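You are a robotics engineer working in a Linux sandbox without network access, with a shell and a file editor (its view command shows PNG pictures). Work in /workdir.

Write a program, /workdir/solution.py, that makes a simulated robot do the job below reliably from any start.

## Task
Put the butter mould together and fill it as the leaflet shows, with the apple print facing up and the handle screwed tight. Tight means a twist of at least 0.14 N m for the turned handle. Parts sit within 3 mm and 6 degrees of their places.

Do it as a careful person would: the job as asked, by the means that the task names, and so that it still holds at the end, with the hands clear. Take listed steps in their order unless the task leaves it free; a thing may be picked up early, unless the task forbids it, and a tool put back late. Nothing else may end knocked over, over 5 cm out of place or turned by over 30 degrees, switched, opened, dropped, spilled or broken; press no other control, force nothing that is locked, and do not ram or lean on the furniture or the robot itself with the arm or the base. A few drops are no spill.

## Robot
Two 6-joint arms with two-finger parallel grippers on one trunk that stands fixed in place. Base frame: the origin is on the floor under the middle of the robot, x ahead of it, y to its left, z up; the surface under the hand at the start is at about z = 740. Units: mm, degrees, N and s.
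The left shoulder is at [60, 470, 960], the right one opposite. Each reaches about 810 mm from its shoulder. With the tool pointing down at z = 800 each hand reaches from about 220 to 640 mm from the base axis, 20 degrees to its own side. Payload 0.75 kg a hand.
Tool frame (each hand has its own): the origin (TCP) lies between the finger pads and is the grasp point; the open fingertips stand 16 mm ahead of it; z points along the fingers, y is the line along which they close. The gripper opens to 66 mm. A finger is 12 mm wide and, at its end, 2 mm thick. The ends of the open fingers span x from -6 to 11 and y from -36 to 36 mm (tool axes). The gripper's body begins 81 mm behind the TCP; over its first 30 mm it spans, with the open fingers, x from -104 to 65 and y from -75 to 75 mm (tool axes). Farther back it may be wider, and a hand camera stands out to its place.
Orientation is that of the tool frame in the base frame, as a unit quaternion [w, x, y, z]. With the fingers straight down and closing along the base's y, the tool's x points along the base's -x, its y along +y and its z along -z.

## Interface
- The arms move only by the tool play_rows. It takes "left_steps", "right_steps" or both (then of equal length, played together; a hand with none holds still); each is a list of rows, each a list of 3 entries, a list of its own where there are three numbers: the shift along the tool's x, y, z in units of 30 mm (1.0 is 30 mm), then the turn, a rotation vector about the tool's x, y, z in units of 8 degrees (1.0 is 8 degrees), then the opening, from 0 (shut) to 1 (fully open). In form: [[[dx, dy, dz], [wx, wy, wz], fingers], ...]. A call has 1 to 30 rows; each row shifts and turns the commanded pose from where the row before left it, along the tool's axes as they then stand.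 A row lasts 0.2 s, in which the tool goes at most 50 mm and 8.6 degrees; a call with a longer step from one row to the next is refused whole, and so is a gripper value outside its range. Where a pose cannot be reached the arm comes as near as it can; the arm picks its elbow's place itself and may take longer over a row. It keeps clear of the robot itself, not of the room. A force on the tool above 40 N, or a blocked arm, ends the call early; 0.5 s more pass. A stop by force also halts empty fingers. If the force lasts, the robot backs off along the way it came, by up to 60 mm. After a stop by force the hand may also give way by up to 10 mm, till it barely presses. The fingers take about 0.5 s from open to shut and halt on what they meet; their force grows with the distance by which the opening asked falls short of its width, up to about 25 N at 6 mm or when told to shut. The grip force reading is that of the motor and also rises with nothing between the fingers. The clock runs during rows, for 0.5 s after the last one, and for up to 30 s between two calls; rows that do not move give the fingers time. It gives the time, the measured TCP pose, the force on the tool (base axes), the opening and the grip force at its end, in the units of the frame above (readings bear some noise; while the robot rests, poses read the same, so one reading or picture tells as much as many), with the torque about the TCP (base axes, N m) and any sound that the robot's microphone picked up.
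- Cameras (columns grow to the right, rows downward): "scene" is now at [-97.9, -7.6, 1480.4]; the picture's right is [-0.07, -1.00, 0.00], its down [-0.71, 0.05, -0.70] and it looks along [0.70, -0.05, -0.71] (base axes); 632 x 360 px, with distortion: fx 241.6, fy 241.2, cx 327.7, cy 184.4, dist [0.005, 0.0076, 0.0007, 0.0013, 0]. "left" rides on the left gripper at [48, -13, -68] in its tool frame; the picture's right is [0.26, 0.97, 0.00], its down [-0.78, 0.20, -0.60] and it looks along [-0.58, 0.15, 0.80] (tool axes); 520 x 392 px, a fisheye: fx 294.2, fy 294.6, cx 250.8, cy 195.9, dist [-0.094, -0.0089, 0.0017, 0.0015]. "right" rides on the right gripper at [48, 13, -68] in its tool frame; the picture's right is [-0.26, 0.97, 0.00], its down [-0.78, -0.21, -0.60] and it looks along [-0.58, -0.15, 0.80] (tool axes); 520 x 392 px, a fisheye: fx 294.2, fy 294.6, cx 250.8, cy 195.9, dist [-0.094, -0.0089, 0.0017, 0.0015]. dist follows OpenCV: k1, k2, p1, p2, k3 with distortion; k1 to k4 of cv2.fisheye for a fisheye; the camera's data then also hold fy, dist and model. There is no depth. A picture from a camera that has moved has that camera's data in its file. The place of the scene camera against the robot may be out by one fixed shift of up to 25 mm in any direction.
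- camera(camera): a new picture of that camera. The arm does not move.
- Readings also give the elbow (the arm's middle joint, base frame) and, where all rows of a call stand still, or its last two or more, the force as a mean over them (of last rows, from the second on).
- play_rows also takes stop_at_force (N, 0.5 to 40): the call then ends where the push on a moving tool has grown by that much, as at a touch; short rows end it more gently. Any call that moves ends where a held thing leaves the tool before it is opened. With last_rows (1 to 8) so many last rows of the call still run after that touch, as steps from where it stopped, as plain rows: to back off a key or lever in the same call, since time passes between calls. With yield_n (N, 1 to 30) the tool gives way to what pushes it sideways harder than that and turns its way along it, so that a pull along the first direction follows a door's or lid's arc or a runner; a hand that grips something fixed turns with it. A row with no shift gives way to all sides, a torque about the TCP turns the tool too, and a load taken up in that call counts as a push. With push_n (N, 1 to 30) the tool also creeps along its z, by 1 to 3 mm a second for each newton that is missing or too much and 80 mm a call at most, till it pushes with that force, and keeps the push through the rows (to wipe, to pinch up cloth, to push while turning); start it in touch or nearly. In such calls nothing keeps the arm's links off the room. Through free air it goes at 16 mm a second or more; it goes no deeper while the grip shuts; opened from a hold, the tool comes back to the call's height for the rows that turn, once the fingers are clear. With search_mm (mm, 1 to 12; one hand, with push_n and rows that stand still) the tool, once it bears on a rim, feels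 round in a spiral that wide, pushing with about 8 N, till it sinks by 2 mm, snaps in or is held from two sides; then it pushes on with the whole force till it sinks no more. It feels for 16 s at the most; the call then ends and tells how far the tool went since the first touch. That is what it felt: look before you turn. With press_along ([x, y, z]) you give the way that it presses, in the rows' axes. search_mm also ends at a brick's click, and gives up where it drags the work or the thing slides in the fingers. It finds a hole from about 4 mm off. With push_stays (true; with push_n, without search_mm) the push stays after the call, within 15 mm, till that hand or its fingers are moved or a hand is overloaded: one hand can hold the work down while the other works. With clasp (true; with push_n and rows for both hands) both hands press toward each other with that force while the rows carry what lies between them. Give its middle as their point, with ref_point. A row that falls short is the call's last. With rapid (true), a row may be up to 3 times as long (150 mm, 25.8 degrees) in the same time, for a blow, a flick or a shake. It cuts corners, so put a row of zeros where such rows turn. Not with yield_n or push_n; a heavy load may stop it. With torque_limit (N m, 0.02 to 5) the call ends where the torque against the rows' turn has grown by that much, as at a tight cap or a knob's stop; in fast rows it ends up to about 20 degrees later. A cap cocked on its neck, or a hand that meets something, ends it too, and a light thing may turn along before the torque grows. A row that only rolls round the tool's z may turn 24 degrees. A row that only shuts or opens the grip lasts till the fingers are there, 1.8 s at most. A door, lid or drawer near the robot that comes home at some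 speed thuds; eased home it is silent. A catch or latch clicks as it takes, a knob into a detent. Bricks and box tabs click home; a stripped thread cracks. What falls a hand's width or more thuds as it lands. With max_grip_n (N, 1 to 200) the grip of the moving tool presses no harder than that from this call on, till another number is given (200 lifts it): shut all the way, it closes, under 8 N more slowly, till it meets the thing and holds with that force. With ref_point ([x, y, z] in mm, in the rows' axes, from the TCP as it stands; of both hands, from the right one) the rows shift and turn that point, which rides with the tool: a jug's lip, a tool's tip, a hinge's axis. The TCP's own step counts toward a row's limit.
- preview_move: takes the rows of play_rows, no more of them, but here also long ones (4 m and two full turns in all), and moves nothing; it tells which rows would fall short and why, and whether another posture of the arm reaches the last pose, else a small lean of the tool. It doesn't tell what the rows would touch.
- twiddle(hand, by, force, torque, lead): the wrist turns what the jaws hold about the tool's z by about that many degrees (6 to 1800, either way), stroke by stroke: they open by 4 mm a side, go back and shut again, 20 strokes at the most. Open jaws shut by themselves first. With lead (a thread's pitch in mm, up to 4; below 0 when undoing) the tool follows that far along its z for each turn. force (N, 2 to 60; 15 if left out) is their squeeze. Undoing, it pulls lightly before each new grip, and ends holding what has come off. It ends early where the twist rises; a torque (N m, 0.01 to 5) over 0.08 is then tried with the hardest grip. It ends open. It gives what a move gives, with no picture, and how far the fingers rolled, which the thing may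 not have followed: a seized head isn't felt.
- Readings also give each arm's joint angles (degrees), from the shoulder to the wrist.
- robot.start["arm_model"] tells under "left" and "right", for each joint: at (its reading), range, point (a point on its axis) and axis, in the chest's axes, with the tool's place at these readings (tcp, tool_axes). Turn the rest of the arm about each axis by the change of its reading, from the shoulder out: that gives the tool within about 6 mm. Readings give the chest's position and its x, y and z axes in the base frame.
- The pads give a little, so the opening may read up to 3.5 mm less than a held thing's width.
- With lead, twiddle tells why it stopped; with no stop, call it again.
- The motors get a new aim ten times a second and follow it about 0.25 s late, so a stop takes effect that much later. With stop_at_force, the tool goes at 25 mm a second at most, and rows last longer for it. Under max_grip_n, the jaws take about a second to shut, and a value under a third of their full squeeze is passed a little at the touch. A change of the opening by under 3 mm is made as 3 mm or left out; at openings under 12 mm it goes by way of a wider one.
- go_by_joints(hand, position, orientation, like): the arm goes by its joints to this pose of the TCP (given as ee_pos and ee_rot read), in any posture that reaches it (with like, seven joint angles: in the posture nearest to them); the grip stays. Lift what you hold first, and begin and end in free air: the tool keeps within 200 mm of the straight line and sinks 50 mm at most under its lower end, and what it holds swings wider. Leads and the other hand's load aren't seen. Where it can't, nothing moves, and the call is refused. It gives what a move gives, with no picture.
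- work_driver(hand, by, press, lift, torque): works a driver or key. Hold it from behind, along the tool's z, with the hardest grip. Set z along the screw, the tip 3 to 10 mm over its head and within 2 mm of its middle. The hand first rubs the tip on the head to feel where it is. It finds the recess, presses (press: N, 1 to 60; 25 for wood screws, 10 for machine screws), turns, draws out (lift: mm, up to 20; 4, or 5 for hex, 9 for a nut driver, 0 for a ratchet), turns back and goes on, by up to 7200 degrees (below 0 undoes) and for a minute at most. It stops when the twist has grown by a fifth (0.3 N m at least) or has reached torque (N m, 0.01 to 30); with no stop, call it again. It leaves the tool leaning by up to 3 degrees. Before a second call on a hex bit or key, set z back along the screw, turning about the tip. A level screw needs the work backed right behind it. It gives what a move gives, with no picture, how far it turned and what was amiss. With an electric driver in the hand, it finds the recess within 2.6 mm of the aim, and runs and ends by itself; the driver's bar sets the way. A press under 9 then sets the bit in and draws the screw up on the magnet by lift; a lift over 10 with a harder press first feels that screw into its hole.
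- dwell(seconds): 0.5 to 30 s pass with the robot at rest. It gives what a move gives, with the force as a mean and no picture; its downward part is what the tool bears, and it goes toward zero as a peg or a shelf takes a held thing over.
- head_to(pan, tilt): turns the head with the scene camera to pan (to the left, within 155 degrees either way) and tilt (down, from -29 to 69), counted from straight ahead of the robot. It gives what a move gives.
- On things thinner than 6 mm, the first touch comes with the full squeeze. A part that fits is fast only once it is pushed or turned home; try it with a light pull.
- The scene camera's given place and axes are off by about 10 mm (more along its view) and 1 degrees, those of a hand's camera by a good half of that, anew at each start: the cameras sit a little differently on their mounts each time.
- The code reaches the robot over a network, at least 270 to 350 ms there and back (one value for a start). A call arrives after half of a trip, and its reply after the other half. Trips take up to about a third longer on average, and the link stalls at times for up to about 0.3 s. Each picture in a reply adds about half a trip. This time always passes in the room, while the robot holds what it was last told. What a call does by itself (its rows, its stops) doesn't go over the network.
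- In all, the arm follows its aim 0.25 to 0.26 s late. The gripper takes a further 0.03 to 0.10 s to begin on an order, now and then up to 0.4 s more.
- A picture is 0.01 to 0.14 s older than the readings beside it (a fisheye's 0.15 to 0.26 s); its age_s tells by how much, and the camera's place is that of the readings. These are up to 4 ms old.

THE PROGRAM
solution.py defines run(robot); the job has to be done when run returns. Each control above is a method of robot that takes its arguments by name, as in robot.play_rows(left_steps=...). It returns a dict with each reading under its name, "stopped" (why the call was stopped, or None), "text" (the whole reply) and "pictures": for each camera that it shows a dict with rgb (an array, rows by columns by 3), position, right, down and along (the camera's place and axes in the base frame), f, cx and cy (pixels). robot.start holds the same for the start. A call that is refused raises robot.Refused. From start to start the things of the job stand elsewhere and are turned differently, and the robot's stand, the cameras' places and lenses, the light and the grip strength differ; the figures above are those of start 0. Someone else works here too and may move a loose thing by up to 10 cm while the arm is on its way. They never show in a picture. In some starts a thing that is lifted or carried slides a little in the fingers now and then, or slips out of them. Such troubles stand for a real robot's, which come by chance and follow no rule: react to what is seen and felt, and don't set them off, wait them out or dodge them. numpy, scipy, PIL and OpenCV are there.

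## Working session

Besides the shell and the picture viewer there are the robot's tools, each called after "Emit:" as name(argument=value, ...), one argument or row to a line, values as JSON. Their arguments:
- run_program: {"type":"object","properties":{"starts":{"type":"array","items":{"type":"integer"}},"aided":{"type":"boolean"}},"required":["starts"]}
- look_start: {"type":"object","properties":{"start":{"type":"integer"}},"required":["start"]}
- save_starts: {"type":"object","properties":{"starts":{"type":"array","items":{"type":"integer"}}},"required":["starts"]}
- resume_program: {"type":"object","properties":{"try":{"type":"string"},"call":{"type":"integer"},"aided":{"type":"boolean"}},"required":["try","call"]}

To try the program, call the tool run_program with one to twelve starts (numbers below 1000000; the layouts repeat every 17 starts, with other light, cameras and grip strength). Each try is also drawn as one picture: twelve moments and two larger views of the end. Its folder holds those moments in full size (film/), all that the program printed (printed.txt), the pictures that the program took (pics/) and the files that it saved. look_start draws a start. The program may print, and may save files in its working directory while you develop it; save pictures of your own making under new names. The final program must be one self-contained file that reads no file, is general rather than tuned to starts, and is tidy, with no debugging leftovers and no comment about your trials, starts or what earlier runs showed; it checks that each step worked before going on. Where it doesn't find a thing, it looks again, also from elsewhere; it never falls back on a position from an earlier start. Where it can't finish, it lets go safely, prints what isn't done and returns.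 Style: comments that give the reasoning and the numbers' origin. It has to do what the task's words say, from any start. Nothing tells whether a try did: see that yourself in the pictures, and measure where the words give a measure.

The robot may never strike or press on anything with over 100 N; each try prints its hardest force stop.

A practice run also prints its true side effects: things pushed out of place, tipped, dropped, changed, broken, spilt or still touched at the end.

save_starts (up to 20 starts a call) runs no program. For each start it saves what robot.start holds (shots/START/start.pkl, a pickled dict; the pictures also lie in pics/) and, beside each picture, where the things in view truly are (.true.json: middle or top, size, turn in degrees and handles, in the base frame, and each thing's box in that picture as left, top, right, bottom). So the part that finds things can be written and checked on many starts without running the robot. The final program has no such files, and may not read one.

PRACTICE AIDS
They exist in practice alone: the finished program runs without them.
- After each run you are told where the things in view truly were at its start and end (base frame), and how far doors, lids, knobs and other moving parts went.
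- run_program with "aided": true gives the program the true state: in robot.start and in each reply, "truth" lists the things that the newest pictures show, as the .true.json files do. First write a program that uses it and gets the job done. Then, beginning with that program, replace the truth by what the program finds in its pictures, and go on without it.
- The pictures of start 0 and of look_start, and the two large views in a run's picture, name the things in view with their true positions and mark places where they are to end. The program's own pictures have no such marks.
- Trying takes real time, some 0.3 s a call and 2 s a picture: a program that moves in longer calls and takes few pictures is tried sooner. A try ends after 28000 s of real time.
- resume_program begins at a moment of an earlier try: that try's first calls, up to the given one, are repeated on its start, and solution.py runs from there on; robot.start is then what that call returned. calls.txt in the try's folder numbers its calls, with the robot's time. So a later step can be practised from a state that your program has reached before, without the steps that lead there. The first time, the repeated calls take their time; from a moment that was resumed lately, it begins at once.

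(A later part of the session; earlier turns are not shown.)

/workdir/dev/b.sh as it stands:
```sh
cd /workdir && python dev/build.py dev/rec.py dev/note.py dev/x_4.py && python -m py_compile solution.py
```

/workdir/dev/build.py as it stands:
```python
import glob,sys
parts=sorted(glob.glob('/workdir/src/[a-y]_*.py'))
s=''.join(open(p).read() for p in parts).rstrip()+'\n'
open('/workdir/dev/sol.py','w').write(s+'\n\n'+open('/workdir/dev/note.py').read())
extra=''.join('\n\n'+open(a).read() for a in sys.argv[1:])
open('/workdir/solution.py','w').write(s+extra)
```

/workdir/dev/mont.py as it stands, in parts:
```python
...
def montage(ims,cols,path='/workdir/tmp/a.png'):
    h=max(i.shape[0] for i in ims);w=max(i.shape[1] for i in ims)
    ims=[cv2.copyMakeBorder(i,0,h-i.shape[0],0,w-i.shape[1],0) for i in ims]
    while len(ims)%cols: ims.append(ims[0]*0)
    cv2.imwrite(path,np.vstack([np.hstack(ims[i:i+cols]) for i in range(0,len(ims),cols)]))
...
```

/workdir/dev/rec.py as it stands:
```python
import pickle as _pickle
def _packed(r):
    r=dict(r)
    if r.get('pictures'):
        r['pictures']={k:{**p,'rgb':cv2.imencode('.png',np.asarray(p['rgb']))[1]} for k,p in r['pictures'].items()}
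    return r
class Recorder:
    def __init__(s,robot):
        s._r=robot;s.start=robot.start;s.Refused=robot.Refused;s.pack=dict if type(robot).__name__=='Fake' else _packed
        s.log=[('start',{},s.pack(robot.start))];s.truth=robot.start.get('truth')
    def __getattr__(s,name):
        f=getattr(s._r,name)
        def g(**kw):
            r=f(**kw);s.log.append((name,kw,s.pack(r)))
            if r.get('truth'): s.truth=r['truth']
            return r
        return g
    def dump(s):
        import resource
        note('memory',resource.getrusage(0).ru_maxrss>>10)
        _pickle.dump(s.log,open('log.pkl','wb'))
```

```bash
cd /workdir && cat src/g_plan.py
```

```text
# ------------------------------------------------------------------ planning

@functools.lru_cache(maxsize=64)
def hand_points(width):
    """Points over the hand in tool axes, and the room that each needs: none at the tips, more farther back."""
    # A board's corner could poke between a finger's edges, so there are three more lines down its back.
    lines = [np.hstack([c, np.linspace(c[:, 2], c[:, 3], 5, axis=1)[:, 1:-1]]) for c in Fingers(width).corners]
    fingers = [np.linspace(c[i], c[i + 1], n).reshape(-1, 3) for c in lines for i, n in ((0, 8), (1, 5))]
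    body = [(x, y, z) for x in np.linspace(-104, 65, 9) for y in np.linspace(-75, 75, 8) for z in (-81, -130)
            if z == -81 or x in (-104, 65) or abs(y) == 75]
    camera = [(x, y, z) for x, z in ((45, -66), (66, -54), (78, -73)) for y in (-35, -12, 12, 35)]
    P = np.vstack([*fingers, body, camera])
    return P, np.minimum(0.06 * norm(P[:, ::2] - [3.5, 16], axis=1), 6.0)


# The corners of the hand that can meet the table, and a hand as an obstacle to the other one.
PALM = np.array([(x, s * y, z) for x, y, z in ((-104, 75, -81), (65, 75, -81), (66, 35, -54), (78, 35, -73))
                 for s in (1, -1)])
HAND = Shape("dark", [(-104, 78, -78, 78, -230, -54), (-25, 22, -65, 65, -54, 16)])


def clearance(world, P, ignore=()):
    """How far each point is from the table, from what stands on it, and from the robot's trunk and shoulders."""
    x, y, z = np.moveaxis(P, -1, 0)
    trunk, shoulders = np.maximum(x - 175, z - 832), np.hypot(x - 60, abs(y) - 470) - 115
    room = np.min([z - TABLE - world.relief[cells(P)], trunk, shoulders], 0)
    for body in world.bodies:
        if body not in ignore:
            near = norm(P - body.middle(), axis=-1) < body.shape.radius + np.minimum(room, 40)
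            room[near] = np.minimum(room[near], body.shape.distance(apply(inv(body.pose()), P[near])))
    return room


def gaps(body, poses, others, free=True):
    """Seen from above, how far the body and its riders keep from the others, and within a map's free cells,
    at each of the poses."""
    free = np.full(GRID.shape[:2], free, np.uint8)
    for other in others:
        if not other.rides_on(body):
            rows, columns = cells(apply(other.pose(), other.shape.points))
            cv2.fillConvexPoly(free, cv2.convexHull(np.int32(np.c_[columns, rows])), 0)
    room = CELL * cv2.distanceTransform(free, cv2.DIST_L2, 3).clip(0, 50)
    P = np.vstack([apply(inv(body.pose()) @ b.pose(), points[::3])
                   for b in body.group() for points in (b.shape.points, b.shape.skin)])
    return np.array([room[cells(apply(T, P))].min() for T in poses])


def leaning(lean):
    """The tool pose whose fingertips reach down to the origin, leaning toward +x with the camera underneath."""
    return shift(z=5 * abs(np.sin(np.radians(lean)))) @ turn(y=-lean) @ DOWN @ shift(-3.5, 0, -16)


class Grip:
    """One way to pinch a part: the tool's pose in the part's axes before the fingers shut, and after.

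    bend is the elbow's angle under which the part's weight begins to read as an overload; slack is the
    room between the open fingers and the part.
    """

    def __init__(self, before, after, width, cost, depth=14, skew=0, bend=0, slack=16):
        self.before, self.after, self.width, self.cost = before, after, width, cost
        self.depth, self.skew, self.bend, self.slack = depth, skew, bend, slack

    def gape(self, body):
        """The opening with which to come down."""
        return self.width and min(self.width + self.slack + 0.8 * abs(self.skew) + 2.2 * abs(body.lean), 66.0)


def pinches(top, depth, azimuth, width, offsets=(0,), skews=(0,), cost=0.0,
            roll=0, bend=0, centre=(0, 0), stance=np.eye(4)):
    """Grips that go so deep under the top and close across the azimuth, for a part in the given stance.
    The offsets from the centre count away from the hand's camera; the first is the best.

    The pads stay flat on the part however the hand leans about the closing line, and leaning outward
    adds up to 120 mm of reach. A part may also be met askew or rolled: it turns as the fingers shut.
    """
    grips = []
    for offset, way, lean, skew in itertools.product(offsets, (azimuth, azimuth + 180), range(-30, 51, 5), skews):
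        place = inv(stance) @ shift(*centre, top - depth) @ turn(z=way) @ shift(offset)
        G = shift(0.5 * depth * np.tan(np.radians(lean))) @ leaning(lean)
        price = cost + abs(offset - offsets[0]) / 30 + (lean / 35) ** 2 + abs(skew) / 25 + 0.5 * bool(skew)
        grips.append(Grip(place @ turn(z=skew) @ turn(x=roll) @ G, place @ G, width, price, depth, skew, bend))
    return grips


def pinches_round(xs, top, depth, width, cost):
    """Grips from all sides, for pegs; without a width, the shut fingers are set on the places."""
    return [g for x in xs for azimuth in range(0, 180, 15)
            for g in pinches(top, depth, azimuth, width, cost=cost, centre=(x, 0))]


def pinches_lying(a, b, cost):
    """Grips on the lying handle, squarely between two points (z, radius) on opposite sides of its outline."""
    pairs = [apply(LYING, [(0, s * a[1], a[0]), (0, -s * b[1], b[0])])[:, :2] for s in (1, -1)[:1 + bool(a[1])]]
    return [g for A, B in pairs for g in pinches(LYING[2, 3] + 7, 14, heading(A - B) + 90, norm(A - B),
                                                 cost=cost, centre=(A + B) / 2, stance=LYING)]


def pinches_flat(azimuth, width, *centres):
    """Grips on a clamp that lies on either face."""
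    faces = [shift(z=5) @ turn(y=90) @ turn(z=way) for way in (0, 180)]
    return [g for face in faces for centre in centres
            for g in pinches(10, 7.5, azimuth, width, skews=(0, -20, 20), cost=0.5, centre=centre, stance=face)]


def horn_grips():
    """Grips on the horn beside a side's notch: the only hold on a side that lies flat.
    At 45 degrees to its face, they also serve to stand it up."""
    poses = [shift(x, 0, 74) @ turn(z=face) @ shift(-1) @ turn(y=angle) @ turn(z=way) @ DOWN @ shift(-3.5, 0, -16)
             for x in (-84.1, 84.1) for face in (90, 270) for angle in (42, 45, 48) for way in (0, 180)]
    return [Grip(G, G, 8.2, 2.0, 8, slack=5.5) for G in poses]


def knob_grips(pitches):
    """Grips across the handle's knob, at these angles between the hand and the handle's axis."""
    poses = [shift(z=29.5) @ turn(y=pitch) @ turn(z=way) @ DOWN @ shift(-3, 0, -6)
             for pitch in pitches for way in (0, 180)]
    return [Grip(G, G, 33.4, 0.0) for G in poses]


def turning_grips(kind):
    """Grips from all round a fallen part, with which it can be stood on its end, and from there on its foot.
    The butter is held near its middle, since it would swing in so light a grip; a clamp at one of its legs."""
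    low, high = SHAPES[kind].boxes[:, 0].min(0), SHAPES[kind].boxes[:, 1].max(0)
    size, grips = high - low, []
    length = np.eye(3)[size.argmax()]
    aside, beyond = {"butter": (12, 10), "clamp": (45, 2.5)}.get(kind, (size.max() / 2 - 20, 2.5))
    for axis, end, angle, way in itertools.product(np.nonzero(size < 58)[0], (1, -1), range(-105, 106, 15), (0, 180)):
        y, z = np.eye(3)[axis], -end * length
        place = pose(np.c_[np.cross(y, z), y, z], (low + high) / 2 - aside * z)
        G = place @ turn(y=angle) @ turn(z=way) @ shift(-3.5, 0, beyond - 16)
        grips.append(Grip(G, G, size[axis], 0.5, 8, bend=45 * (kind == "butter")))
    return grips


SCREWING_GRIPS = [Grip(G, G, 33.4, 0.0) for way in range(0, 360, 15) for G in [shift(z=29.5) @ turn(z=way) @ DOWN]]
# Grips that carry a part. The base is taken by the ridge between its slots. Sides and clamps are
# taken off their middle, so that the camera has a groove or an end in view and can tell if they slide.
GRIPS = {
    "base": pinches(23.5, 7.5, 0, 58, (0, -20, 20), bend=70),
    "print": pinches(12, 9.5, 0, 57, (0, -20, 20, -35, 35))
    + [g for roll in (-4, 4) for g in pinches(12, 8.5, 0, 57, (0, -20, 20, -35, 35), cost=1.5, roll=roll)],
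    "side": pinches(76, 28, 0, 12, (-24, -36, -14), (0, -12, 12)),
    "end": pinches(66, 22, 90, 10, (0, -10)) + pinches(66, 14, 90, 10, (0, -10), (0, -15, 15), 0.5),
    # Met askew in so shallow a grip, a clamp can tip over; it is better brought nearer first.
    "clamp": pinches(37, 10.5, 90, 10, (-16, -31))
    + pinches(37, 10.5, 90, 10, (-16, -31), (-15, 15, -30, 30, -45, 45), 3.5),
    "butter": pinches(44, 18, 0, 54, (0, -12, 12), bend=45) + pinches(44, 13, 0, 54, (0, -22, 22, -32, 32), cost=2.0),
    "press": pinches(16, 11.5, 0, 56.5, (0, -20, 20)) + pinches_round([0], 30, 11, 7.5, 1.5),
    "handle": knob_grips(np.arange(40, 141, 2.5)) + pinches_lying((42, 0), (0, 0), 0.5),
}
TURNING_GRIPS = {kind: knob_grips([45, 47.5, 50, 52.5]) if kind == "handle" else turning_grips(kind) for kind in GRIPS}
TURNING_GRIPS["side"] += horn_grips()
TURNING_GRIPS["clamp"] += pinches_flat(90, 18.2, (27.3, 0))
# Grips that only have to take a part to another place on the table; there a clamp can be held deep.
MOVING_GRIPS = {
    **GRIPS,
    "clamp": [g for depth in (22, 18, 14)
              for g in pinches(37, depth, 90, 10, (-16, -31, 0, 16), (0, -15, 15, -30, 30, -45, 45), (22 - depth) / 8)],
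}
# Holds that are good enough for sliding a thing along the table. The print board can be hooked by a hole.
SLIDING_GRIPS = {
    **GRIPS,
    "base": pinches(23.5, 7.5, 0, 58, (0, -20, 20, -60, 60, -78, 78)) + pinches_round([-39, 39], 33, 7, 7.5, 2.5),
    "print": GRIPS["print"] + pinches_round([-39, 39], 12.8, 0, 0, 1.3),
    "end": GRIPS["end"] + pinches(66, 14, 90, 10, (0, -10), (-25, 25), 0.5),
    "clamp": MOVING_GRIPS["clamp"] + pinches_flat(90, 18.2, (27.3, -25), (27.3, 0), (27.3, 25))
    + pinches_flat(0, 9.6, (7, -47.4), (7, 47.4)),
    "handle": GRIPS["handle"] + pinches_lying((36.9, 16.7), (22.4, 16.7), 1.0)
    + pinches_lying((36.9, 16.7), (0, 12.8), 1.5),
}
APPROACH = 45.0  # a grip or a seat is come to from this far above


def reach_cost(arm, T, rise=APPROACH, bend=0):
    """The cost of working at and above each tool pose: it rises toward the joints' limits and is infinite at them,
    or where the hand would meet the table. With the elbow under 40 degrees, less than 15 mm of reach is to spare."""
    q, above = arm.joints_for(T), arm.joints_for(shift(z=max(rise, APPROACH)) @ T)
    room = np.minimum(joint_room(q), joint_room(above))
    strain = np.maximum(max(bend, 40) - np.minimum(q, above)[..., 2], 0)
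    lowest = (T[..., 2, :3] @ PALM.T).min(-1) + T[..., 2, 3]
    cost = 2 * (1 - np.minimum(room, 1)) ** 2 + (strain / 7) ** 1.5
    return np.where((room > 0.08) & (lowest > TABLE + 5), cost, np.inf)


@contextlib.contextmanager
def supposing(body, T):
    """Plan as though the body, and all that rides on it, stood at T."""
    local = body.local
    body.set_pose(T)
    yield
    body.local = local


def crowding(world, tool, opening, ignore=()):
    """The cost of the hand's being near things at a tool pose and on the way down to it, or where it was balked."""
    P, need = hand_points(opening)
    P = apply(tool, P)
    room = (clearance(world, np.array([P, P + [0, 0, APPROACH / 2]]), ignore) - need).min(0)
    balked = sum(norm(tool[:3, 3] - place) < 15 for place in world.balked)
    return np.inf if room.min() < 0 else 0.7 * ramp(room[need > 3].min(), 8, 0) + 2 * balked


def best_transfer(world, body, grips, goals, goal_cost=0.0, rise=APPROACH):
    """The cheapest (cost, arm, grip, goal's number) that takes the body from where it is to one of the goals."""
    start, goals, bend = body.upright(), np.reshape(goals, (-1, 4, 4)), grips[0].bend
    before, after, cost = (np.array([getattr(g, name) for g in grips]) for name in ("before", "after", "cost"))
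    costs = np.full((2, len(goals), len(grips)), np.inf, np.float32)
    for arm, table in zip(world.arms, costs):
        here = cost + reach_cost(arm, start @ before, APPROACH, bend)
        able = np.isfinite(here)
        for row, goal, price in zip(table, goals, np.broadcast_to(goal_cost, len(goals))):
            row[able] = here[able] + reach_cost(arm, goal @ after[able], rise, bend) + price
    # Crowding takes long to work out, so it is added to the cheapest transfers only.
    best, crowd, tries, able = (np.inf, None, None, None), {}, 1500, np.isfinite(costs)
    for a, k, i in np.argwhere(able)[np.argsort(costs[able])]:
        if costs[a, k, i] >= best[0] or not tries:
            break
        if i not in crowd:
            crowd[i] = crowding(world, start @ before[i], grips[i].gape(body))
        if costs[a, k, i] + crowd[i] < best[0]:
            tries -= 1
            with supposing(body, goals[k]):
                there = crowding(world, goals[k] @ after[i], grips[i].width and grips[i].width + 5)
            total = costs[a, k, i] + crowd[i] + there
            if total < best[0]:
                best = total, world.arms[a], grips[i], k
    return best


def onward_cost(arms, grips, starts, goals, rise=APPROACH):
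    """For each of the starts, the cost of the best transfer to one of the goals, by reach alone."""
    before, after, cost = (np.array([getattr(g, name) for g in grips]) for name in ("before", "after", "cost"))
    best = np.full(len(starts), np.inf)
    for arm in arms:
        there = cost + reach_cost(arm, goals[:, None] @ after, rise, grips[0].bend).min(0)
        for i in np.argsort(there)[:min(np.isfinite(there).sum(), 150)]:
            best = np.minimum(best, there[i] + reach_cost(arm, starts @ before[i], APPROACH, grips[0].bend))
    return best


def within_reach(arm, T, back):
    """The joints for pose T, drawn back toward the shoulder by so much (to no nearer than 420 mm), and
    as much more as it takes."""
    inward = (SHOULDER[arm.side] - T[:3, 3]) * [1, 1, 0]
    back = np.clip(norm(inward) - 420, 0, back)
    q = arm.joints_for(np.array([shift(*unit(inward) * d) @ T for d in np.arange(back, back + 200, 8)]))
    return q[np.argmax(joint_room(q) > 0.05)]


def route(arm, goal):
    """Joint corners of the lowest way to the goal's joints on which the hand and its load keep clear."""
    def room(points):
        other_hand = HAND.distance(apply(inv(arm.other.pose()), points))
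        return np.minimum(clearance(arm.world, points, load), other_hand) - need

    P, need = hand_points(max(arm.opening, arm.width))
    load = arm.tool.group()
    for body in load:
        P = np.vstack([P, apply(inv(arm.pose()) @ body.pose(), body.shape.points[::2])])
    need, ends, best = np.pad(need, (0, len(P) - len(need))), (arm.pose(), arm.pose_at(goal)), (-np.inf, None)
    for back, rise in itertools.product((0, 130), (0, 25, 50, 80, 110, 150, 190)):
        lifts = [max(min(U[2, 3] for U in ends) + rise - T[2, 3], 0) for T in ends]
        corners = [within_reach(arm, shift(z=lift) @ T, back) for T, lift in zip(ends, lifts) if lift > 5 or back]
        corners.append(goal)
        legs = zip([arm.q, *corners], corners)
        path = np.vstack([np.linspace(a, b, int(np.abs(b - a).max() / 2) + 2)[1:] for a, b in legs])
        cloud = np.array([apply(arm.pose_at(q), P) for q in path])
        # Each point keeps 18 mm, except that it may come and go from wherever it begins and ends.
        allowed = [room(apply(T, P)) - 3 + 0.25 * norm(cloud - apply(T, P), axis=-1) for T in ends]
        spare = (room(cloud) - np.minimum(np.minimum(*allowed), 18)).min()
        if spare >= 0:
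            return corners
        best = max(best, (spare, corners), key=lambda option: option[0])
    if best[0] < -10:
        raise Trouble(f"no clear way for the {arm.side} arm")
    return best[1]


def viewpoint(arm, point, distance, swing=0):
    """Joints that put a point in the free upper half of the camera's picture, the hand swung by about so much."""
    azimuth = heading(point - SHOULDER[arm.side]) + swing
    direction = unit(np.array([-0.38, -0.008 * arm.camera.local[1, 3], 0.92]))
    options = np.array(list(itertools.product(range(-90, 91, 15), range(-20, 31, 10), range(0, 151, 30))))
    T = np.array([shift(*point) @ turn(z=azimuth + a) @ turn(y=-10 - b) @ DOWN
                  @ shift(*-arm.camera.local[:3, 3] - (distance + c) * direction) for a, b, c in options])
    cost = reach_cost(arm, T) + ((options / [40, 25, 60]) ** 2).sum(1) + ramp(arm.joints_for(T)[:, 2], 125, 150) * 3
    for i in np.argsort(cost)[:np.isfinite(cost).sum()]:
        if clearance(arm.world, apply(T[i], hand_points(arm.width)[0])).min() > 35:
            return arm.joints_for(T[i])
    raise Trouble(f"the {arm.side} hand finds no place to look from")
```

```bash
cd /workdir && cat src/e_find.py; sed -n 315,400p runs/048_start164/calls.txt | awk '{printf "%s:%d%s ",$1,$2,substr($4,1,1)}'
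```

```text
# ------------------------------------------------------------ finding things

CELL = 4.0
GRID = np.stack(np.meshgrid(np.arange(160, 860, CELL), np.arange(-640, 640, CELL), indexing="ij"), -1)
ON_TABLE = np.array([1.0, 1.0, 0.02, 0.02, 0.02, 1.0])  # scales an uncertainty for a thing that stands level

LYING = shift(z=16.7) @ turn(y=-90) @ shift(z=-21)  # the handle on its side
COUNTS = {"base": 1, "side": 2, "end": 2, "butter": 1, "print": 1, "press": 1, "clamp": 2, "handle": 1}
RACK_SLOTS = {"side": ("long rack", [turn(z=a) @ shift(y=-28.2, z=8) for a in (0, 180)]),
              "end": ("short rack", [turn(z=a) @ shift(x=-26.3, z=8) for a in (90, 270)])}
# How far a part may be off its place in what holds it.
PLAY = {"long rack": [3, 0.6, 0.1, 0.5, 0.05, 0.4], "short rack": [0.5, 2, 0.1, 0.05, 0.5, 0.7], "base": [0.4] * 6}
# The leans at which a board comes to rest: against either rail of a rack's slot, or outward in the base's.
LEANS = {"long rack": (0, 13, -13), "short rack": (0, 13, -13), "base": (0, 9)}


def guises(kind, count):
    """The ways in which up to so many parts of a kind may be met, as groups: lists of (kind, pose in the group)."""
    groups = [[(kind, LYING)]] if kind == "handle" else []
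    if kind in RACK_SLOTS:
        name, slots = RACK_SLOTS[kind]
        groups += [[(name, np.eye(4))] + [(kind, T) for T in slots[:n]] for n in range(count, 0, -1)]
    return groups + [[(kind, np.eye(4))]]


def stances(body):
    """The ways in which a part may be stood on the table: upright; a tumbled one, on its way there, on any face."""
    turns = [turn(x, y) for x, y in ((90, 0), (-90, 0), (0, 90), (0, -90), (180, 0)) if body.tumbled()]
    centred = shift(*-body.shape.middle * [1, 1, 0])
    others = [shift(z=-apply(R, body.shape.points)[:, 2].min()) @ R @ centred for R in turns]
    return [np.eye(4)] + ([LYING] if body.kind == "handle" else others)


def cells(P):
    """The grid cells under points, as an index."""
    i = np.clip(np.round((P[..., :2] - GRID[0, 0]) / CELL).astype(int), 0, np.array(GRID.shape[:2]) - 1)
    return i[..., 0], i[..., 1]


def votes(world, pictures, colour, height):
    """For each grid cell at a height: how many pictures show the colour there, and how many show table."""
    points, yes, no = np.dstack([GRID, np.full(GRID.shape[:2], TABLE + height)]), 0.0, 0.0
    for picture in pictures:
        P = apply(inv(world.camera_of(picture).pose()), points)
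        uv = picture.project(P)
        clear = picture.clear(uv) & (P[..., 2] > 0.4 * norm(P, axis=-1))
        yes = yes + clear * picture.sample(picture.maps[colour], uv)
        no = no + clear * picture.sample(picture.maps["table"], uv)
    return yes, no


def proposals(world, pictures, members, allowed, count):
    """Level poses at which a block of the group's size is filled with its colour and has table all round."""
    solids = [(SHAPES[kind], T) for kind, T in (members[1:] if "rack" in members[0][0] else members[:1])]
    corners = np.vstack([apply(T, (s.boxes if len(s.boxes) else s.blocks).reshape(-1, 3)) for s, T in solids])
    centre = (corners.min(0) + corners.max(0)) / 2 * [1, 1, 0]
    size = corners.max(0) - centre
    # The block looks the same from several sides; the group may not.
    lopsided, square = np.abs(sum(T[:2, 3] for _, T in members)).max() > 10, abs(size[0] - size[1]) < 5
    spins = range(0, 360, 45) if members[0][1] is LYING else (0, 180) if lopsided else (0, 90) if square else (0,)
    # Seen from the robot, a low cut shows where the block begins and a high one where it ends.
    low, high = {"clamp": (0.6, 0.9), "handle": (0.35, 0.7)}.get(members[0][0], (0.25, 0.92))
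    cuts = [votes(world, pictures, solids[-1][0].colour, share * size[2]) for share in (low, high)]
    yes, no = np.minimum(cuts[0][0], cuts[1][0]), np.maximum(cuts[0][1], cuts[1][1])
    filled, empty = world.top * yes / (yes + 3 * no + 0.2), no / (no + 0.2)
    reach = int(np.hypot(*size[:2]) / CELL) + 5
    window = np.dstack(np.meshgrid(*[np.arange(-reach, reach + 1) * CELL] * 2, indexing="ij"))
    yaws, score = np.arange(0, 180, 6.0), []
    for yaw in yaws:
        d = (np.abs(window @ turn(z=yaw)[:2, :2]) - size[:2]).max(-1)
        inside, ring = 1.0 * (d < 0), 1.0 * ((d > 3) & (d < 14))
        score.append(sum(cv2.filter2D(image, -1, kernel / kernel.sum(), borderType=cv2.BORDER_CONSTANT)
                         for image, kernel in ((filled, inside), (empty, ring))) - 1)
    score, found = np.where(allowed, score, -1), []
    for _ in range(count):
        i, a, b = np.unravel_index(score.argmax(), score.shape)
        if score[i, a, b] > 0.05:
            found.append([flat(*GRID[a, b], yaws[i] + spin) @ shift(*-centre) for spin in spins])
        alike = np.abs(wrap(2 * (yaws - yaws[i]))) < (50 if reach > 12 else 360)
        score[alike, max(a - 5, 0):a + 6, max(b - 5, 0):b + 6] = -1
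    return found


class Surroundings:
    """The known things round a place, as maps with cells of 1 mm, and the nearest pictures of it."""

    SIZE = 500

    def __init__(self, world, pictures, place):
        self.corner, self.heights = place[:2] - self.SIZE / 2, np.full((self.SIZE,) * 2, TABLE, np.float32)
        for body in world.bodies:
            for block in body.shape.blocks:
                P = apply(body.pose(), list(itertools.product(*block.T)))
                hull = cv2.convexHull(np.int32(P[:, :2] - self.corner)[:, ::-1].copy())
                top = cv2.fillConvexPoly(np.zeros_like(self.heights), hull, P[:, 2].max())
                self.heights = np.maximum(self.heights, top)
        nearest = sorted(pictures, key=lambda p: norm(world.camera_of(p).pose()[:3, 3] - place))[:4]
        self.views = [(p, T, world.unexplained(p), self.shadow(T[:3, 3]))
                      for p in nearest for T in [world.camera_of(p).pose()]]

    def shadow(self, eye):
        """The height under which each cell is hidden from an eye."""
        heights, (x, y) = self.heights.copy(), eye[:2] - self.corner
        for k in np.linspace(1.02, 2, 70):
            away = np.array([[k, 0, (1 - k) * y], [0, k, (1 - k) * x]])
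            cast = cv2.warpAffine(self.heights, away, heights.shape, flags=cv2.INTER_NEAREST)
            heights = np.maximum(heights, eye[2] + k * (cast - eye[2]))
        return heights

    def under(self, heights, P):
        i = np.clip(P[..., :2] - self.corner, 0, self.SIZE - 1).astype(int)
        return heights[i[..., 0], i[..., 1]]

    def resting(self, shape, R, places):
        """Where the middle of a shape comes to rest when it is let down over each place, turned by each R."""
        P = np.float32(shape.skin[shape.distance(shape.skin) > -2.5] - shape.middle) @ np.float32(R).transpose(0, 2, 1)
        return np.c_[places[:, :2], (self.under(self.heights, P[..., :2] + places[:, None, :2]) - P[..., 2]).max(1) + 2]

    def resemblance(self, shape, R, middles, blur):
        """A quick measure of how well a shape fits the pictures at each of many poses."""
        length = np.cumsum(norm(shape.along, axis=1) * shape.convex)
        i = np.searchsorted(length, np.linspace(1, length[-1], 72))
        offset, along, face_a, face_b = (np.float32(v[i]) @ np.float32(R).transpose(0, 2, 1) for v in
                                         (shape.points - shape.middle, unit(shape.along), shape.face_a, shape.face_b))
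        P, score = offset + np.float32(middles)[:, None], 0.0
        for picture, camera, unexplained, shadow in self.views:
            view = P - np.float32(camera[:3, 3])
            sees_a, sees_b = (view * face_a).sum(-1) < 0, (view * face_b).sum(-1) < 0
            uv, ahead, inside = (picture.project(Q @ np.float32(camera[:3, :3]))
                                 for Q in (view, view + along, view - 0.3 * offset))
            normal = unit((ahead - uv)[..., ::-1] * [1, -1])
            outward = np.sign((normal * (uv - inside)).sum(-1)) * (sees_a != sees_b)
            colour, shade = (picture.steepness(name, blur, uv, normal) for name in (shape.colour, "shade"))
            edges = np.clip(-colour * outward, -0.3, 0.8) + 0.6 * shape.inner * 2 * np.tanh(2 * np.abs(shade))
            fill = (picture.sample(picture.maps[shape.colour], inside) - 0.85) * picture.clear(inside)
            visible = (sees_a | sees_b) & (P[..., 2] > self.under(shadow, P) - 3)
            score = score + ((edges * picture.sample(unexplained, uv) + fill * picture.clear(uv) / 2) * visible).mean(1)
        return score / len(self.views)


def tumbles(world, pictures, kind, T):
    """Poses in which a part that fell from about T may lie, on or against the known things.

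    Many random poses are let tip until they rest; the likeliest are then varied, each by itself.
    """
    def varied(R, sigma):
        return Rotation.from_rotvec(random.normal(size=(len(R), 3)) * sigma, degrees=True).as_matrix() @ R

    shape, random, start, found = SHAPES[kind], world.random, apply(T, SHAPES[kind].middle), []
    around = Surroundings(world, pictures, start)
    # Poses to draw from, with their scatter in shift and turn: as the part fell, rolled over, in line with the mould.
    draws = [(T, 20, [5, 5, 20]), (T, 20, [5, 5, 20]), (T, 40, [5, 5, 25]), (T, 30, 100), (T, 30, 100), (T, 55, 100)]
    draws += [(b.pose(), [12, 1.5, 0], [40, 40, 2])
              for b in world.bodies if b.kind == "base" and norm(b.middle() - start) < 200]
    for U, scatter, spin in draws:
        R = U[:3, :3] @ varied(np.tile(np.eye(3), (4000, 1, 1)), spin)
        middles = around.resting(shape, R, apply(U, shape.middle + random.normal(size=(len(R), 3)) * scatter))
        for sigma in np.geomspace(25, 2, 14):
            other = varied(R, [sigma, sigma, 0])
            there = around.resting(shape, other, middles)
            lower = there[:, 2] < middles[:, 2]
            R[lower], middles[lower] = other[lower], there[lower]
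        best = np.argsort(-around.resemblance(shape, R, middles, 4))[:20]
        found.append((R[best], middles[best]))
    R, middles = map(np.concatenate, zip(*found))
    for size in np.geomspace(5, 0.7, 12):
        sigma = size * (np.arange(24 * len(R)) % 24 > 0)[:, None]  # the first of each 24 stays as it is
        R = varied(R.repeat(24, 0), sigma)
        middles = around.resting(shape, R, middles.repeat(24, 0) + random.normal(size=(len(R), 3)) * sigma)
        score = around.resemblance(shape, R, middles, 4 if size > 3 else 2 if size > 1.2 else 1)
        best = score.reshape(-1, 24).argmax(1) + np.arange(0, len(R), 24)
        R, middles, score = R[best], middles[best], score[best]
    for _ in range(5):
        k = score.argmax()
        note("tumble", kind, score[k], middles[k], unstep(pose(R[k]))[3:])
        poses = [pose(R[k], middles[k]) @ shift(*-shape.middle)]
        if kind in ("print", "press", "butter"):  # these look the same either way up, but for the boards' marks
            poses.append(poses[0] @ shift(z=shape.boxes[0, :, 2].sum()) @ turn(x=180))
        if score[k] > 0.05:
            yield sorted(poses, key=lambda U: -U[2, 2])[:1 if kind == "butter" else 2]
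        score[(norm(middles - middles[k], axis=1) < 5) & (np.abs((R * R[k]).sum(1)).min(1) > 0.99)] = -1


def map_table(world, pictures):
    """Notes where the table is bare or bears known things. Beyond that, as at the leaflet that
    leans at the back, anything is taken to rise at 60 degrees."""
    bare = cv2.morphologyEx(np.uint8(votes(world, pictures, "table", 0)[1] > 0.7), cv2.MORPH_OPEN, np.ones((3, 3)))
    if world.top.all():
        _, labels, stats, _ = cv2.connectedComponentsWithStats(cv2.morphologyEx(bare, cv2.MORPH_OPEN, np.ones((9, 9))))
        largest = (labels == 1 + stats[1:, cv2.CC_STAT_AREA].argmax()).astype(np.uint8)
        world.top = cv2.fillConvexPoly(np.zeros_like(bare), cv2.convexHull(cv2.findNonZero(largest)), 1) > 0
    level = np.dstack([GRID, np.full(GRID.shape[:2], TABLE + 10)])
    known = np.any([b.shape.distance(apply(inv(b.pose()), level)) < 25 for b in world.bodies], 0)
    world.free |= world.top & ((bare > 0) | known)
    unknown = (~world.free & ~known & (GRID[..., 0] > 450)).astype(np.uint8)
    world.relief = np.minimum(1.7 * CELL * cv2.distanceTransform(unknown, cv2.DIST_L2, 3), 200)


def marks_agree(world, pictures, body):
    """Whether a board shows the marks that it should. The print board has two holes, and an apple on its upper
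    face; the pressing board has its screw there."""
    (_, _, bottom), (_, _, top) = body.shape.boxes[0]
    middle = [(x, y, z) for x in (-2, 0, 2) for y in (-2, 0, 2) for z in np.linspace(0, body.shape.high[2] - top, 8)]
    spots, verdicts = (middle, [(-38.8, 0, 0), (38.8, 0, 0)], [(x, y, 0) for x in (-38.8, 38.8) for y in (12, -12)]), []
    for picture in pictures:
        T = inv(world.camera_of(picture).pose()) @ body.pose()
        eye = inv(T)[:3, 3]
        face = T @ (shift(z=top) if eye[2] > 0 else shift(z=bottom) @ turn(x=180))
        uv = [picture.project(apply(face, P)) for P in spots]
        if picture.fisheye and picture.clear(np.vstack(uv)).all() and norm(eye) < min(480, 4 * abs(eye[2])):
            mark, holes, plain = (picture.sample(picture.maps["shade"], u[None])[0] for u in uv)
            # The marks differ from the plain wood by 0.9 and more, its grain by 0.3 at most. A shadow may lie
            # across the board, so each hole is judged by the wood beside it.
            verdicts.append(((plain.reshape(2, 2).mean(1) - holes).min() > 0.55) == (body.kind == "print")
                            and (np.abs(mark - np.median(plain)).max() > 0.7) == (eye[2] > 0))
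    return 2 * sum(verdicts) >= max(len(verdicts), body.tumbled())


def suppose_group(world, members, T):
    """Puts the members into the world, standing on the table at about T."""
    kind, local = members[0]
    first = Body(world, kind, None, T @ local, np.zeros(6))
    # The butter may lie on its slate, or half on it.
    sigma = [4, 4, 4, 4, 4, 5] if kind == "butter" else ON_TABLE * [4, 4, 1, 1, 1, 15 if kind == "handle" else 5]
    first.loosen(sigma if T[2, 3] == TABLE else [2] * 6, axes=T)
    return [first] + [Body(world, kind, first, local, PLAY[first.kind]) for kind, local in members[1:]]


def credit(world, pictures, bodies):
    """Fits supposed bodies to the pictures. Returns how well they fit (0 to 1)."""
    far = {p: norm(world.camera_of(p).pose()[:3, 3] - bodies[0].middle()) for p in pictures}
    fits, rack_fits, kind = [], [0.0], bodies[0].kind
    for picture in sorted(pictures, key=far.get):
        shares = [world.see(picture, body, 0.6) for body in bodies[::-1]]
        fits += [(share, 1 / far[picture]) for share, body in zip(shares, bodies[::-1])
                 if share is not None and "rack" not in body.kind]
        rack_fits += [shares[-1] or 0.0]
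        if len(fits) >= 6 or (len(fits) >= 3 and not any(share for share, _ in fits)):
            break
    P = np.vstack([apply(b.pose(), b.shape.skin) for b in bodies])
    others = [b for b in world.bodies if b not in bodies and b is not bodies[0].parent]
    if not fits or any(b.shape.distance(apply(inv(b.pose()), P)).min() < -1.5 for b in others):
        return 0.0
    shares, weights = np.array(fits).T
    score = (shares * weights).sum() / (weights.sum() + 0.25 * weights.mean())  # one picture alone proves less
    if kind in ("print", "press") and not marks_agree(world, pictures, bodies[0]):
        score *= 0.5
    return score * (0.5 if "rack" in kind and max(rack_fits) < 0.6 else 1)


def find(world, pictures, members, near=None, radius=150.0):
    """Adds the best-fitting instance of a group to the world and returns its bodies, or None."""
    allowed = world.top & (near is None or norm(GRID - near[:2], axis=-1) < radius)
    kind = members[0][0]
    for body in world.bodies:
        if {kind, body.kind} != {"butter", "slate"}:
            level = np.dstack([GRID, np.full(GRID.shape[:2], min(body.middle()[2], TABLE + 30))])
            allowed &= body.shape.distance(apply(inv(body.pose()), level)) > 10
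    before, best = world.save(), (0.55, None, None)
    may_tumble = kind in world.lost and members[0][1] is not LYING
    fallen = tumbles(world, pictures, kind, world.lost[kind]) if may_tumble else ()
    for poses in itertools.chain(proposals(world, pictures, members, allowed, 6), fallen):
        for T in poses:
            bodies = suppose_group(world, members, T)
            score = credit(world, pictures, bodies)
            if score > best[0]:
                best = score, bodies, world.save()
            world.restore(before)
        if best[0] > 0.8:
            break
    if best[1]:
        world.restore(best[2])
    note("find", [k for k, _ in members], best[1] and best[0], best[1] and best[1][0].middle())
    return best[1]


def find_in(world, pictures, kind, holder, local, lean=0):
    """Adds a part to the world if the pictures show it at a given place in a rack or in the mould."""
    before = world.save()
    body = Body(world, kind, holder, local, np.add(PLAY[holder.kind], [1, 1, 0.5, 1, 1, 1]))
    body.set_lean(lean)
    score = credit(world, pictures, [body])
    note("find in", kind, holder.kind, score)
    if score < 0.65:
        world.restore(before)
    return score >= 0.65


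315:1029c 316:1034p 317:1037p 318:1038c 319:1042p 320:1045p 321:1049p 322:1052p 323:1053c 324:1057p 325:1060p 326:1064p 327:1068p 328:1068c 329:1073p 330:1078p 331:1083p 332:1087p 333:1087c 334:1091p 335:1095p 336:1098p 337:1099c 338:1103p 339:1103c 340:1106p 341:1112p 342:1112c 343:1119p 344:1123p 345:1124c 346:1128p 347:1132p 348:1135p 349:1136c 350:1141p 351:1145p 352:1147p 353:1152p 354:1152c 355:1161p 356:1165p 357:1166p 358:1172p 359:1176p 360:1179p 361:1180c 362:1184p 363:1184c 364:1190p 365:1190c 366:1203p 367:1204c 368:1208p 369:1208c 370:1214p 371:1214c 372:1225p 373:1225c 374:1229p 375:1229c 376:1233p 377:1233c 378:1238p 379:1238c 380:1242p 381:1243c 382:1246p 383:1246c 384:1251p 385:1251c 386:1256p 387:1260p 388:1261c 389:1264p 390:1264c 391:1268p 392:1268c 393:1273p 394:1274c 395:1278p 396:1278c 397:1281p 398:1281c 399:1286p 400:1287c 
```

```bash
cd /workdir && ls runs/048_start164/pics | grep png | awk -F_ '$1>=355 && $1<=440' | tr '\n' ' '; cat dev/mont.py; cat dev/res.sh; cat dev/note.py dev/x_4.py
```

```text
357_right.png 361_right.png 363_right.png 367_right.png 370_right.png 375_right.png 380_right.png 386_right.png 390_right.png 392_right.png 395_right.png 398_left.png 402_left.png 408_left.png 415_left.png 417_left.png 419_left.png 422_left.png 424_left.png 426_left.png 428_left.png 430_left.png 432_left.png 434_left.png 436_left.png 438_left.png 440_left.png import pickle,cv2,numpy as np,sys
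def montage(ims,cols,path='/workdir/tmp/a.png'):
    h=max(i.shape[0] for i in ims);w=max(i.shape[1] for i in ims)
    ims=[cv2.copyMakeBorder(i,0,h-i.shape[0],0,w-i.shape[1],0) for i in ims]
    while len(ims)%cols: ims.append(ims[0]*0)
    cv2.imwrite(path,np.vstack([np.hstack(ims[i:i+cols]) for i in range(0,len(ims),cols)]))
if __name__=='__main__':
    L=pickle.load(open(sys.argv[1]+'/log.pkl','rb'))
    sel=[int(a) for a in sys.argv[2].split(',')]; cols=int(sys.argv[3]); z=float(sys.argv[4]); crop=[int(a) for a in sys.argv[5].split(',')] if len(sys.argv)>5 else [0,0,1000,1000]
    ims=[]
    for i in sel:
        p=list(L[i]['pictures'].values())[0]
        im=cv2.rotate(p['rgb'][:,:,::-1],cv2.ROTATE_180)[crop[1]:crop[3],crop[0]:crop[2]]
        im=cv2.resize(im,None,fx=z,fy=z,interpolation=cv2.INTER_CUBIC)
        cv2.putText(im,str(i),(5,20),0,0.7,(0,255,255),2); ims.append(im)
    montage(ims,cols)
# res.sh RUN CK STEPS: builds a program that resumes at a checkpoint and ends after so many steps
cd /workdir; cat > tmp/res.py <<X
RESUME='/workdir/runs/$1/ck$2.pkl'
_ck=checkpoint;_n=[0]
def checkpoint(J):
    _n[0]+=1
    if _n[0]>$3: raise SystemExit
    _ck(J)
X
python dev/build.py dev/rec.py dev/note.py dev/x_4.py tmp/res.py
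np.set_printoptions(suppress=True,linewidth=170,precision=1)
def _f(x):
    if isinstance(x,(float,np.floating)): return round(float(x),2)
    if isinstance(x,dict): return ' '.join(f'{k}:{_f(v)}' for k,v in x.items())
    if isinstance(x,tuple): return ' '.join(str(_f(v)) for v in x)
    if isinstance(x,np.ndarray): return '['+' '.join(f'{v:.1f}' for v in x.ravel())+']'
    return x
ROBOT=None
def note(*a):
    line=' '.join(str(v) for v in [f'[{len(ROBOT.log)-1+globals().get("OFFSET",0) if ROBOT else 0}]',*[_f(x) for x in a]])
    real=ROBOT is not None and type(ROBOT._r).__name__!="Fake"
    if real: open('notes.txt','a').write(line+'\n')
    if not real or str(a[0]).isupper(): print(line[:150])
RESUME=None
def checkpoint(J):
    if not hasattr(J.robot,"_r") or type(J.robot._r).__name__=="Fake": return
    W=J.world;r=J.robot;J.robot=None
    for a in J.arms: a.robot=None;a.reply={k:v for k,v in a.reply.items() if k!='pictures'}
    class P(_pickle.Pickler):
        def persistent_id(s,o):
            if isinstance(o,type) and o.__name__ in globals() and globals()[o.__name__] is o: return ('g',o.__name__)
            if isinstance(o,Shape): return ('s',[k for k,v in SHAPES.items() if v is o][0])
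    P(open(f'ck{len(r.log)-1+OFFSET}.pkl','wb')).dump(J)
    J.robot=r
    for a in J.arms: a.robot=r
OFFSET=0
def restore(robot,path):
    global OFFSET
    class U(_pickle.Unpickler):
        def persistent_load(s,i): return globals()[i[1]] if i[0]=='g' else SHAPES[i[1]]
    J=U(open(path,'rb')).load();J.__dict__.setdefault('homes',{});J.world.__dict__.setdefault('balked',[]);J.__dict__.setdefault('rightings',2);J.robot=robot;OFFSET=int(path.split('ck')[-1][:-4])
    for a in J.arms: a.robot=robot
    return J
_run=run;_Job=Job
def run(robot):
    global ROBOT
    ROBOT=robot=Recorder(robot)
    if RESUME:
        J=restore(robot,RESUME);J.survey0=J.survey
        def first(*a): del J.survey,J.calibrate,J.survey0
        J.survey=first;J.calibrate=lambda:None
        _Job.__init__=lambda s,r:None;_Job.__new__=lambda c,*a:J
    try: _run(robot)
    except SystemExit: note('END')
    finally: robot.dump()
```

```bash
cd /workdir && cat > dev/pm.py <<'E'
"montage of a run's own pictures: pm.py RUN n1,n2,.. cols zoom"
import sys,glob,cv2
from mont import montage
ims=[]
for n in sys.argv[2].split(','):
    f=glob.glob(f'/workdir/runs/{sys.argv[1]}*/pics/{int(n):03d}_*.png')[0]
    im=cv2.imread(f)
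    if 'scene' not in f: im=cv2.rotate(im,cv2.ROTATE_180)
    z=float(sys.argv[4]);im=cv2.resize(im,None,fx=z,fy=z,interpolation=cv2.INTER_CUBIC)
    cv2.putText(im,n,(5,20),0,.7,(0,255,255),2);ims.append(im)
montage(ims,int(sys.argv[3]))
E
cd dev; python pm.py 048_start164 398,402,408,415,417,419,422,424,426 3 0.85
```

```text
(no output)
```

View /workdir/tmp/a.png

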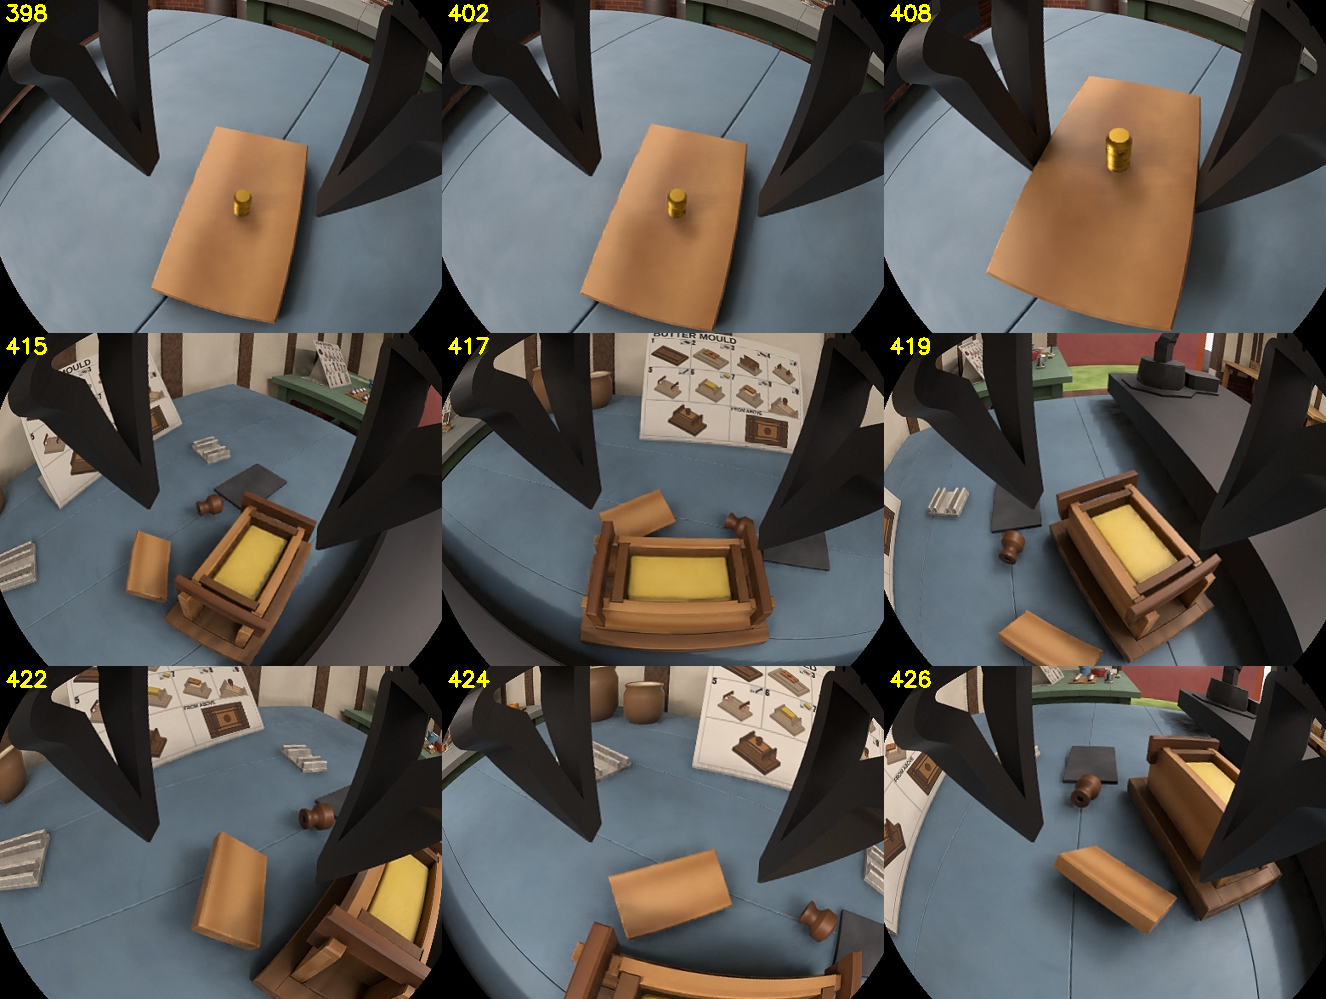

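```bash
cd /workdir/dev && sh b.sh; cat fz.py; cat slips.py; python slips.py 2>&1 | tail -40; head -50 x_8.py
```

```text
"planner fuzz: a part is moved by up to 10 cm just before it is due"
from kin import *
log=[]
def note(*a):
    if a[0]=='nearer' and a[3]<1.3*a[2]: log.append(f'{a[1]}:{a[4][0]}{a[3]:.0f}')
sol.note=note
for seed in range(int(sys.argv[1]),int(sys.argv[2])):
    rng=np.random.default_rng(seed);J=mk(seed%17);W=J.world;t0=time.time();log.clear();done=set()
    def nudge(b):
        for _ in range(50):
            a=rng.uniform(0,360);T=shift(*b.middle())@turn(z=a)@shift(rng.uniform(30,100))@turn(z=rng.uniform(-30,30)-a)@shift(*-b.middle())@b.pose()
            if gaps(b,T[None],[o for o in W.bodies if {o.kind,b.kind}!={'butter','slate'}],W.free&(GRID[...,0]<680))[0]>6: b.set_pose(T);log.append(f'<{b.kind}>');return
    try:
        for n in range(30):
            due=[k for k in FITS if J.open_seats(k)]
            k='base' if n==0 else due[0] if due else None
            if k and k not in done and k not in RACK_SLOTS:
                done.add(k)
                if rng.random()<(.9 if k=='handle' else .5): nudge([b for b in J.bodies(k) if b.parent is None][-1])
            if not J.advance(): break
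        res='done' if n<29 else 'LOOP'
    except Trouble as e: res='TROUBLE '+str(e)
    print(seed,res,n,round(time.time()-t0),'s',' '.join(log),flush=True)
import glob,re,os
tot=0
for d in sorted(glob.glob('/workdir/runs/0*')):
    f=d+'/notes.txt'
    if not os.path.exists(f) or not os.path.exists(d+'/solution.py'): continue
    s=open(d+'/solution.py').read()
    if "RESUME='" in s or 'DROPS' in s or 'forced' in s.lower().split('def run(robot)')[-1] or d.split('/')[-1][:3] in ('040',): continue
    L=open(f).read().split('\n');tot+=1;kind=None;last=''
    for i,l in enumerate(L):
        m=re.search(r'confirm (\w+)',l)
        if m: kind=m[1]
        if 'left the tool' in l or 'slipped out' in l:
            after=[x.split('] ',1)[1][:48] for x in L[i+1:i+40] if re.search(r'LOST|find \[',x)][:2]
            print(d.split('/')[-1],kind,l[:6],'| prev',L[i-1].split('] ',1)[-1][:12],'|',after)
print(tot)
030_start17 base [87] T | prev gripped 7.6  | ['LOST base', "find ['base'] 0.84 [535.8 -63.0 757.0]"]
031_start19 butter [412]  | prev gripped 52.8 | ["find ['butter'] 0.92 [329.5 -200.2 765.8]", "find ['press'] 0.81 [357.1 90.1 755.5]"]
031_start19 press [460]  | prev hold 0.91 [0 | ["find ['press'] 0.81 [357.1 90.1 755.5]"]
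031_start21 handle [360]  | prev gripped 30.2 | ['LOST handle', "find ['handle'] 0.78 [751.9 -277.4 756.7]"]
034_start32 butter [70] T | prev gripped 52.6 | ["find ['butter'] 0.92 [312.5 -22.7 759.9]", 'LOST print']
034_start32 butter [371]  | prev hold 0.89 [2 | ['LOST side', 'LOST side']
034_start33 side [148]  | prev at grip [-0. | ['LOST long rack', "find ['long rack', 'side', 'side'] 0.85 [624.3 2"]
034_start34 base [87] T | prev gripped 7.6  | ['LOST base', "find ['base'] 0.8 [514.5 -38.6 757.0]"]
036_start44 print [118]  | prev hold 0.95 [- | ["find ['print'] None None", "find ['print'] None None"]
038_start51 butter [69] T | prev gripped 52.5 | ["find ['butter'] 0.92 [355.2 -119.8 760.9]"]
038_start57 side [182]  | prev hold 0.87 [- | []
038_start59 print [128]  | prev gripped 55.8 | ["find ['print'] 0.88 [537.0 203.2 746.7]"]
039_start52 side [153]  | prev hold 0.92 [- | []
039_start67 base [71] T | prev hold 0.83 [- | ["find ['base'] 0.82 [357.0 52.7 757.0]", 'LOST print']
039_start67 side [170]  | prev at grip [0.1 | ['LOST long rack', "find ['long rack', 'side', 'side'] 0.83 [634.7 2"]
039_start69 butter [340]  | prev gripped 52.6 | ["find ['butter'] 0.9 [725.9 -377.4 760.2]", "find ['press'] 0.88 [381.9 493.4 755.5]"]
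039_start69 press [405]  | prev hold 0.9 [-1 | ["find ['press'] 0.88 [381.9 493.4 755.5]"]
043_start64 print [115]  | prev hold 0.91 [0 | ["find ['print'] 0.86 [351.3 3.9 771.2]", "find ['print'] 0.83 [358.7 80.6 746.7]"]
043_start64 print [162]  | prev hold 0.92 [1 | ["find ['print'] 0.83 [358.7 80.6 746.7]"]
043_start65 base [76] T | prev hold 0.79 [- | ["find ['base'] 0.88 [487.3 31.8 757.0]", 'LOST print']
043_start76 print [122]  | prev hold 0.92 [0 | ["find ['print'] 0.78 [466.9 162.8 747.4]"]
043_start76 clamp [343]  | prev hold 0.9 [-1 | ["find ['clamp'] 0.8 [416.2 -293.7 758.7]"]
043_start78 clamp [330]  | prev hold 0.93 [4 | ["find ['clamp'] 0.83 [404.9 -409.2 758.7]"]
044_start100 side [190]  | prev at grip [-1. | ['LOST long rack', "find ['long rack', 'side', 'side'] 0.84 [623.0 3"]
044_start84 base [72] T | prev hold 0.77 [- | ["find ['base'] 0.83 [311.1 -11.1 757.0]"]
044_start84 side [175]  | prev hold 0.87 [- | ["find ['side'] 0.82 [499.9 188.6 778.9]"]
044_start84 press [422]  | prev hold 0.83 [0 | ["find ['press'] 0.87 [491.8 493.7 755.5]", "find ['press'] 0.88 [490.7 495.5 755.5]"]
044_start84 press [449]  | prev hold 0.87 [- | ["find ['press'] 0.88 [490.7 495.5 755.5]"]
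044_start85 base [88] T | prev gripped 7.7  | ['LOST base', "find ['base'] 0.83 [518.2 -65.5 757.0]"]
045_start151 side [200]  | prev at grip [-1. | ['LOST long rack', "find ['long rack', 'side', 'side'] 0.85 [628.0 3"]
045_start94 print [103]  | prev gripped 55.8 | ["find ['print'] 0.91 [283.8 225.1 746.7]"]
047_start148 clamp [306]  | prev gripped 8.7  | ["find ['clamp'] 0.86 [501.6 122.1 758.7]"]
047_start148 butter [378]  | prev gripped 52.4 | ["find ['butter'] 0.92 [292.0 -178.6 760.1]"]
047_start153 side [156]  | prev gripped 11.1 | []
047_start154 base [74] T | prev hold 0.79 [- | ["find ['base'] 0.86 [396.8 16.7 757.0]", 'LOST base']
100
DROP={'side','clamp'}
_li=Hands.lower_into
def _drop(s,arm,seat):
    body=arm.held
    if body.kind not in DROP or s.world.handled['dropped '+body.kind]: return _li(s,arm,seat)
    s.world.handled['dropped '+body.kind]=1
    rng=np.random.default_rng(int(abs(s.base.pose()[0,3])*1e4)+len(body.kind))
    for _ in range(30):
        a=rng.uniform(0,360);d=rng.uniform(5,90 if body.kind=='print' else 60)
        T=shift(z=FITS[body.kind].entry+25+rng.uniform(8,22))@seat()@turn(z=a)@shift(d)@turn(z=rng.uniform(-35,35)-a)@inv(body.local)
        if np.isfinite(reach_cost(arm,T)): break
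    s.go(arm,arm.joints_for(T));note('FORCED',body.kind,unstep(inv(seat())@body.pose()))
    arm.set_opening(66);arm.set_opening(66);arm.rise(30);arm.set_opening(0)
    raise Trouble('dropped')
Hands.lower_into=_drop
Hands.screw=lambda s,h:True
```

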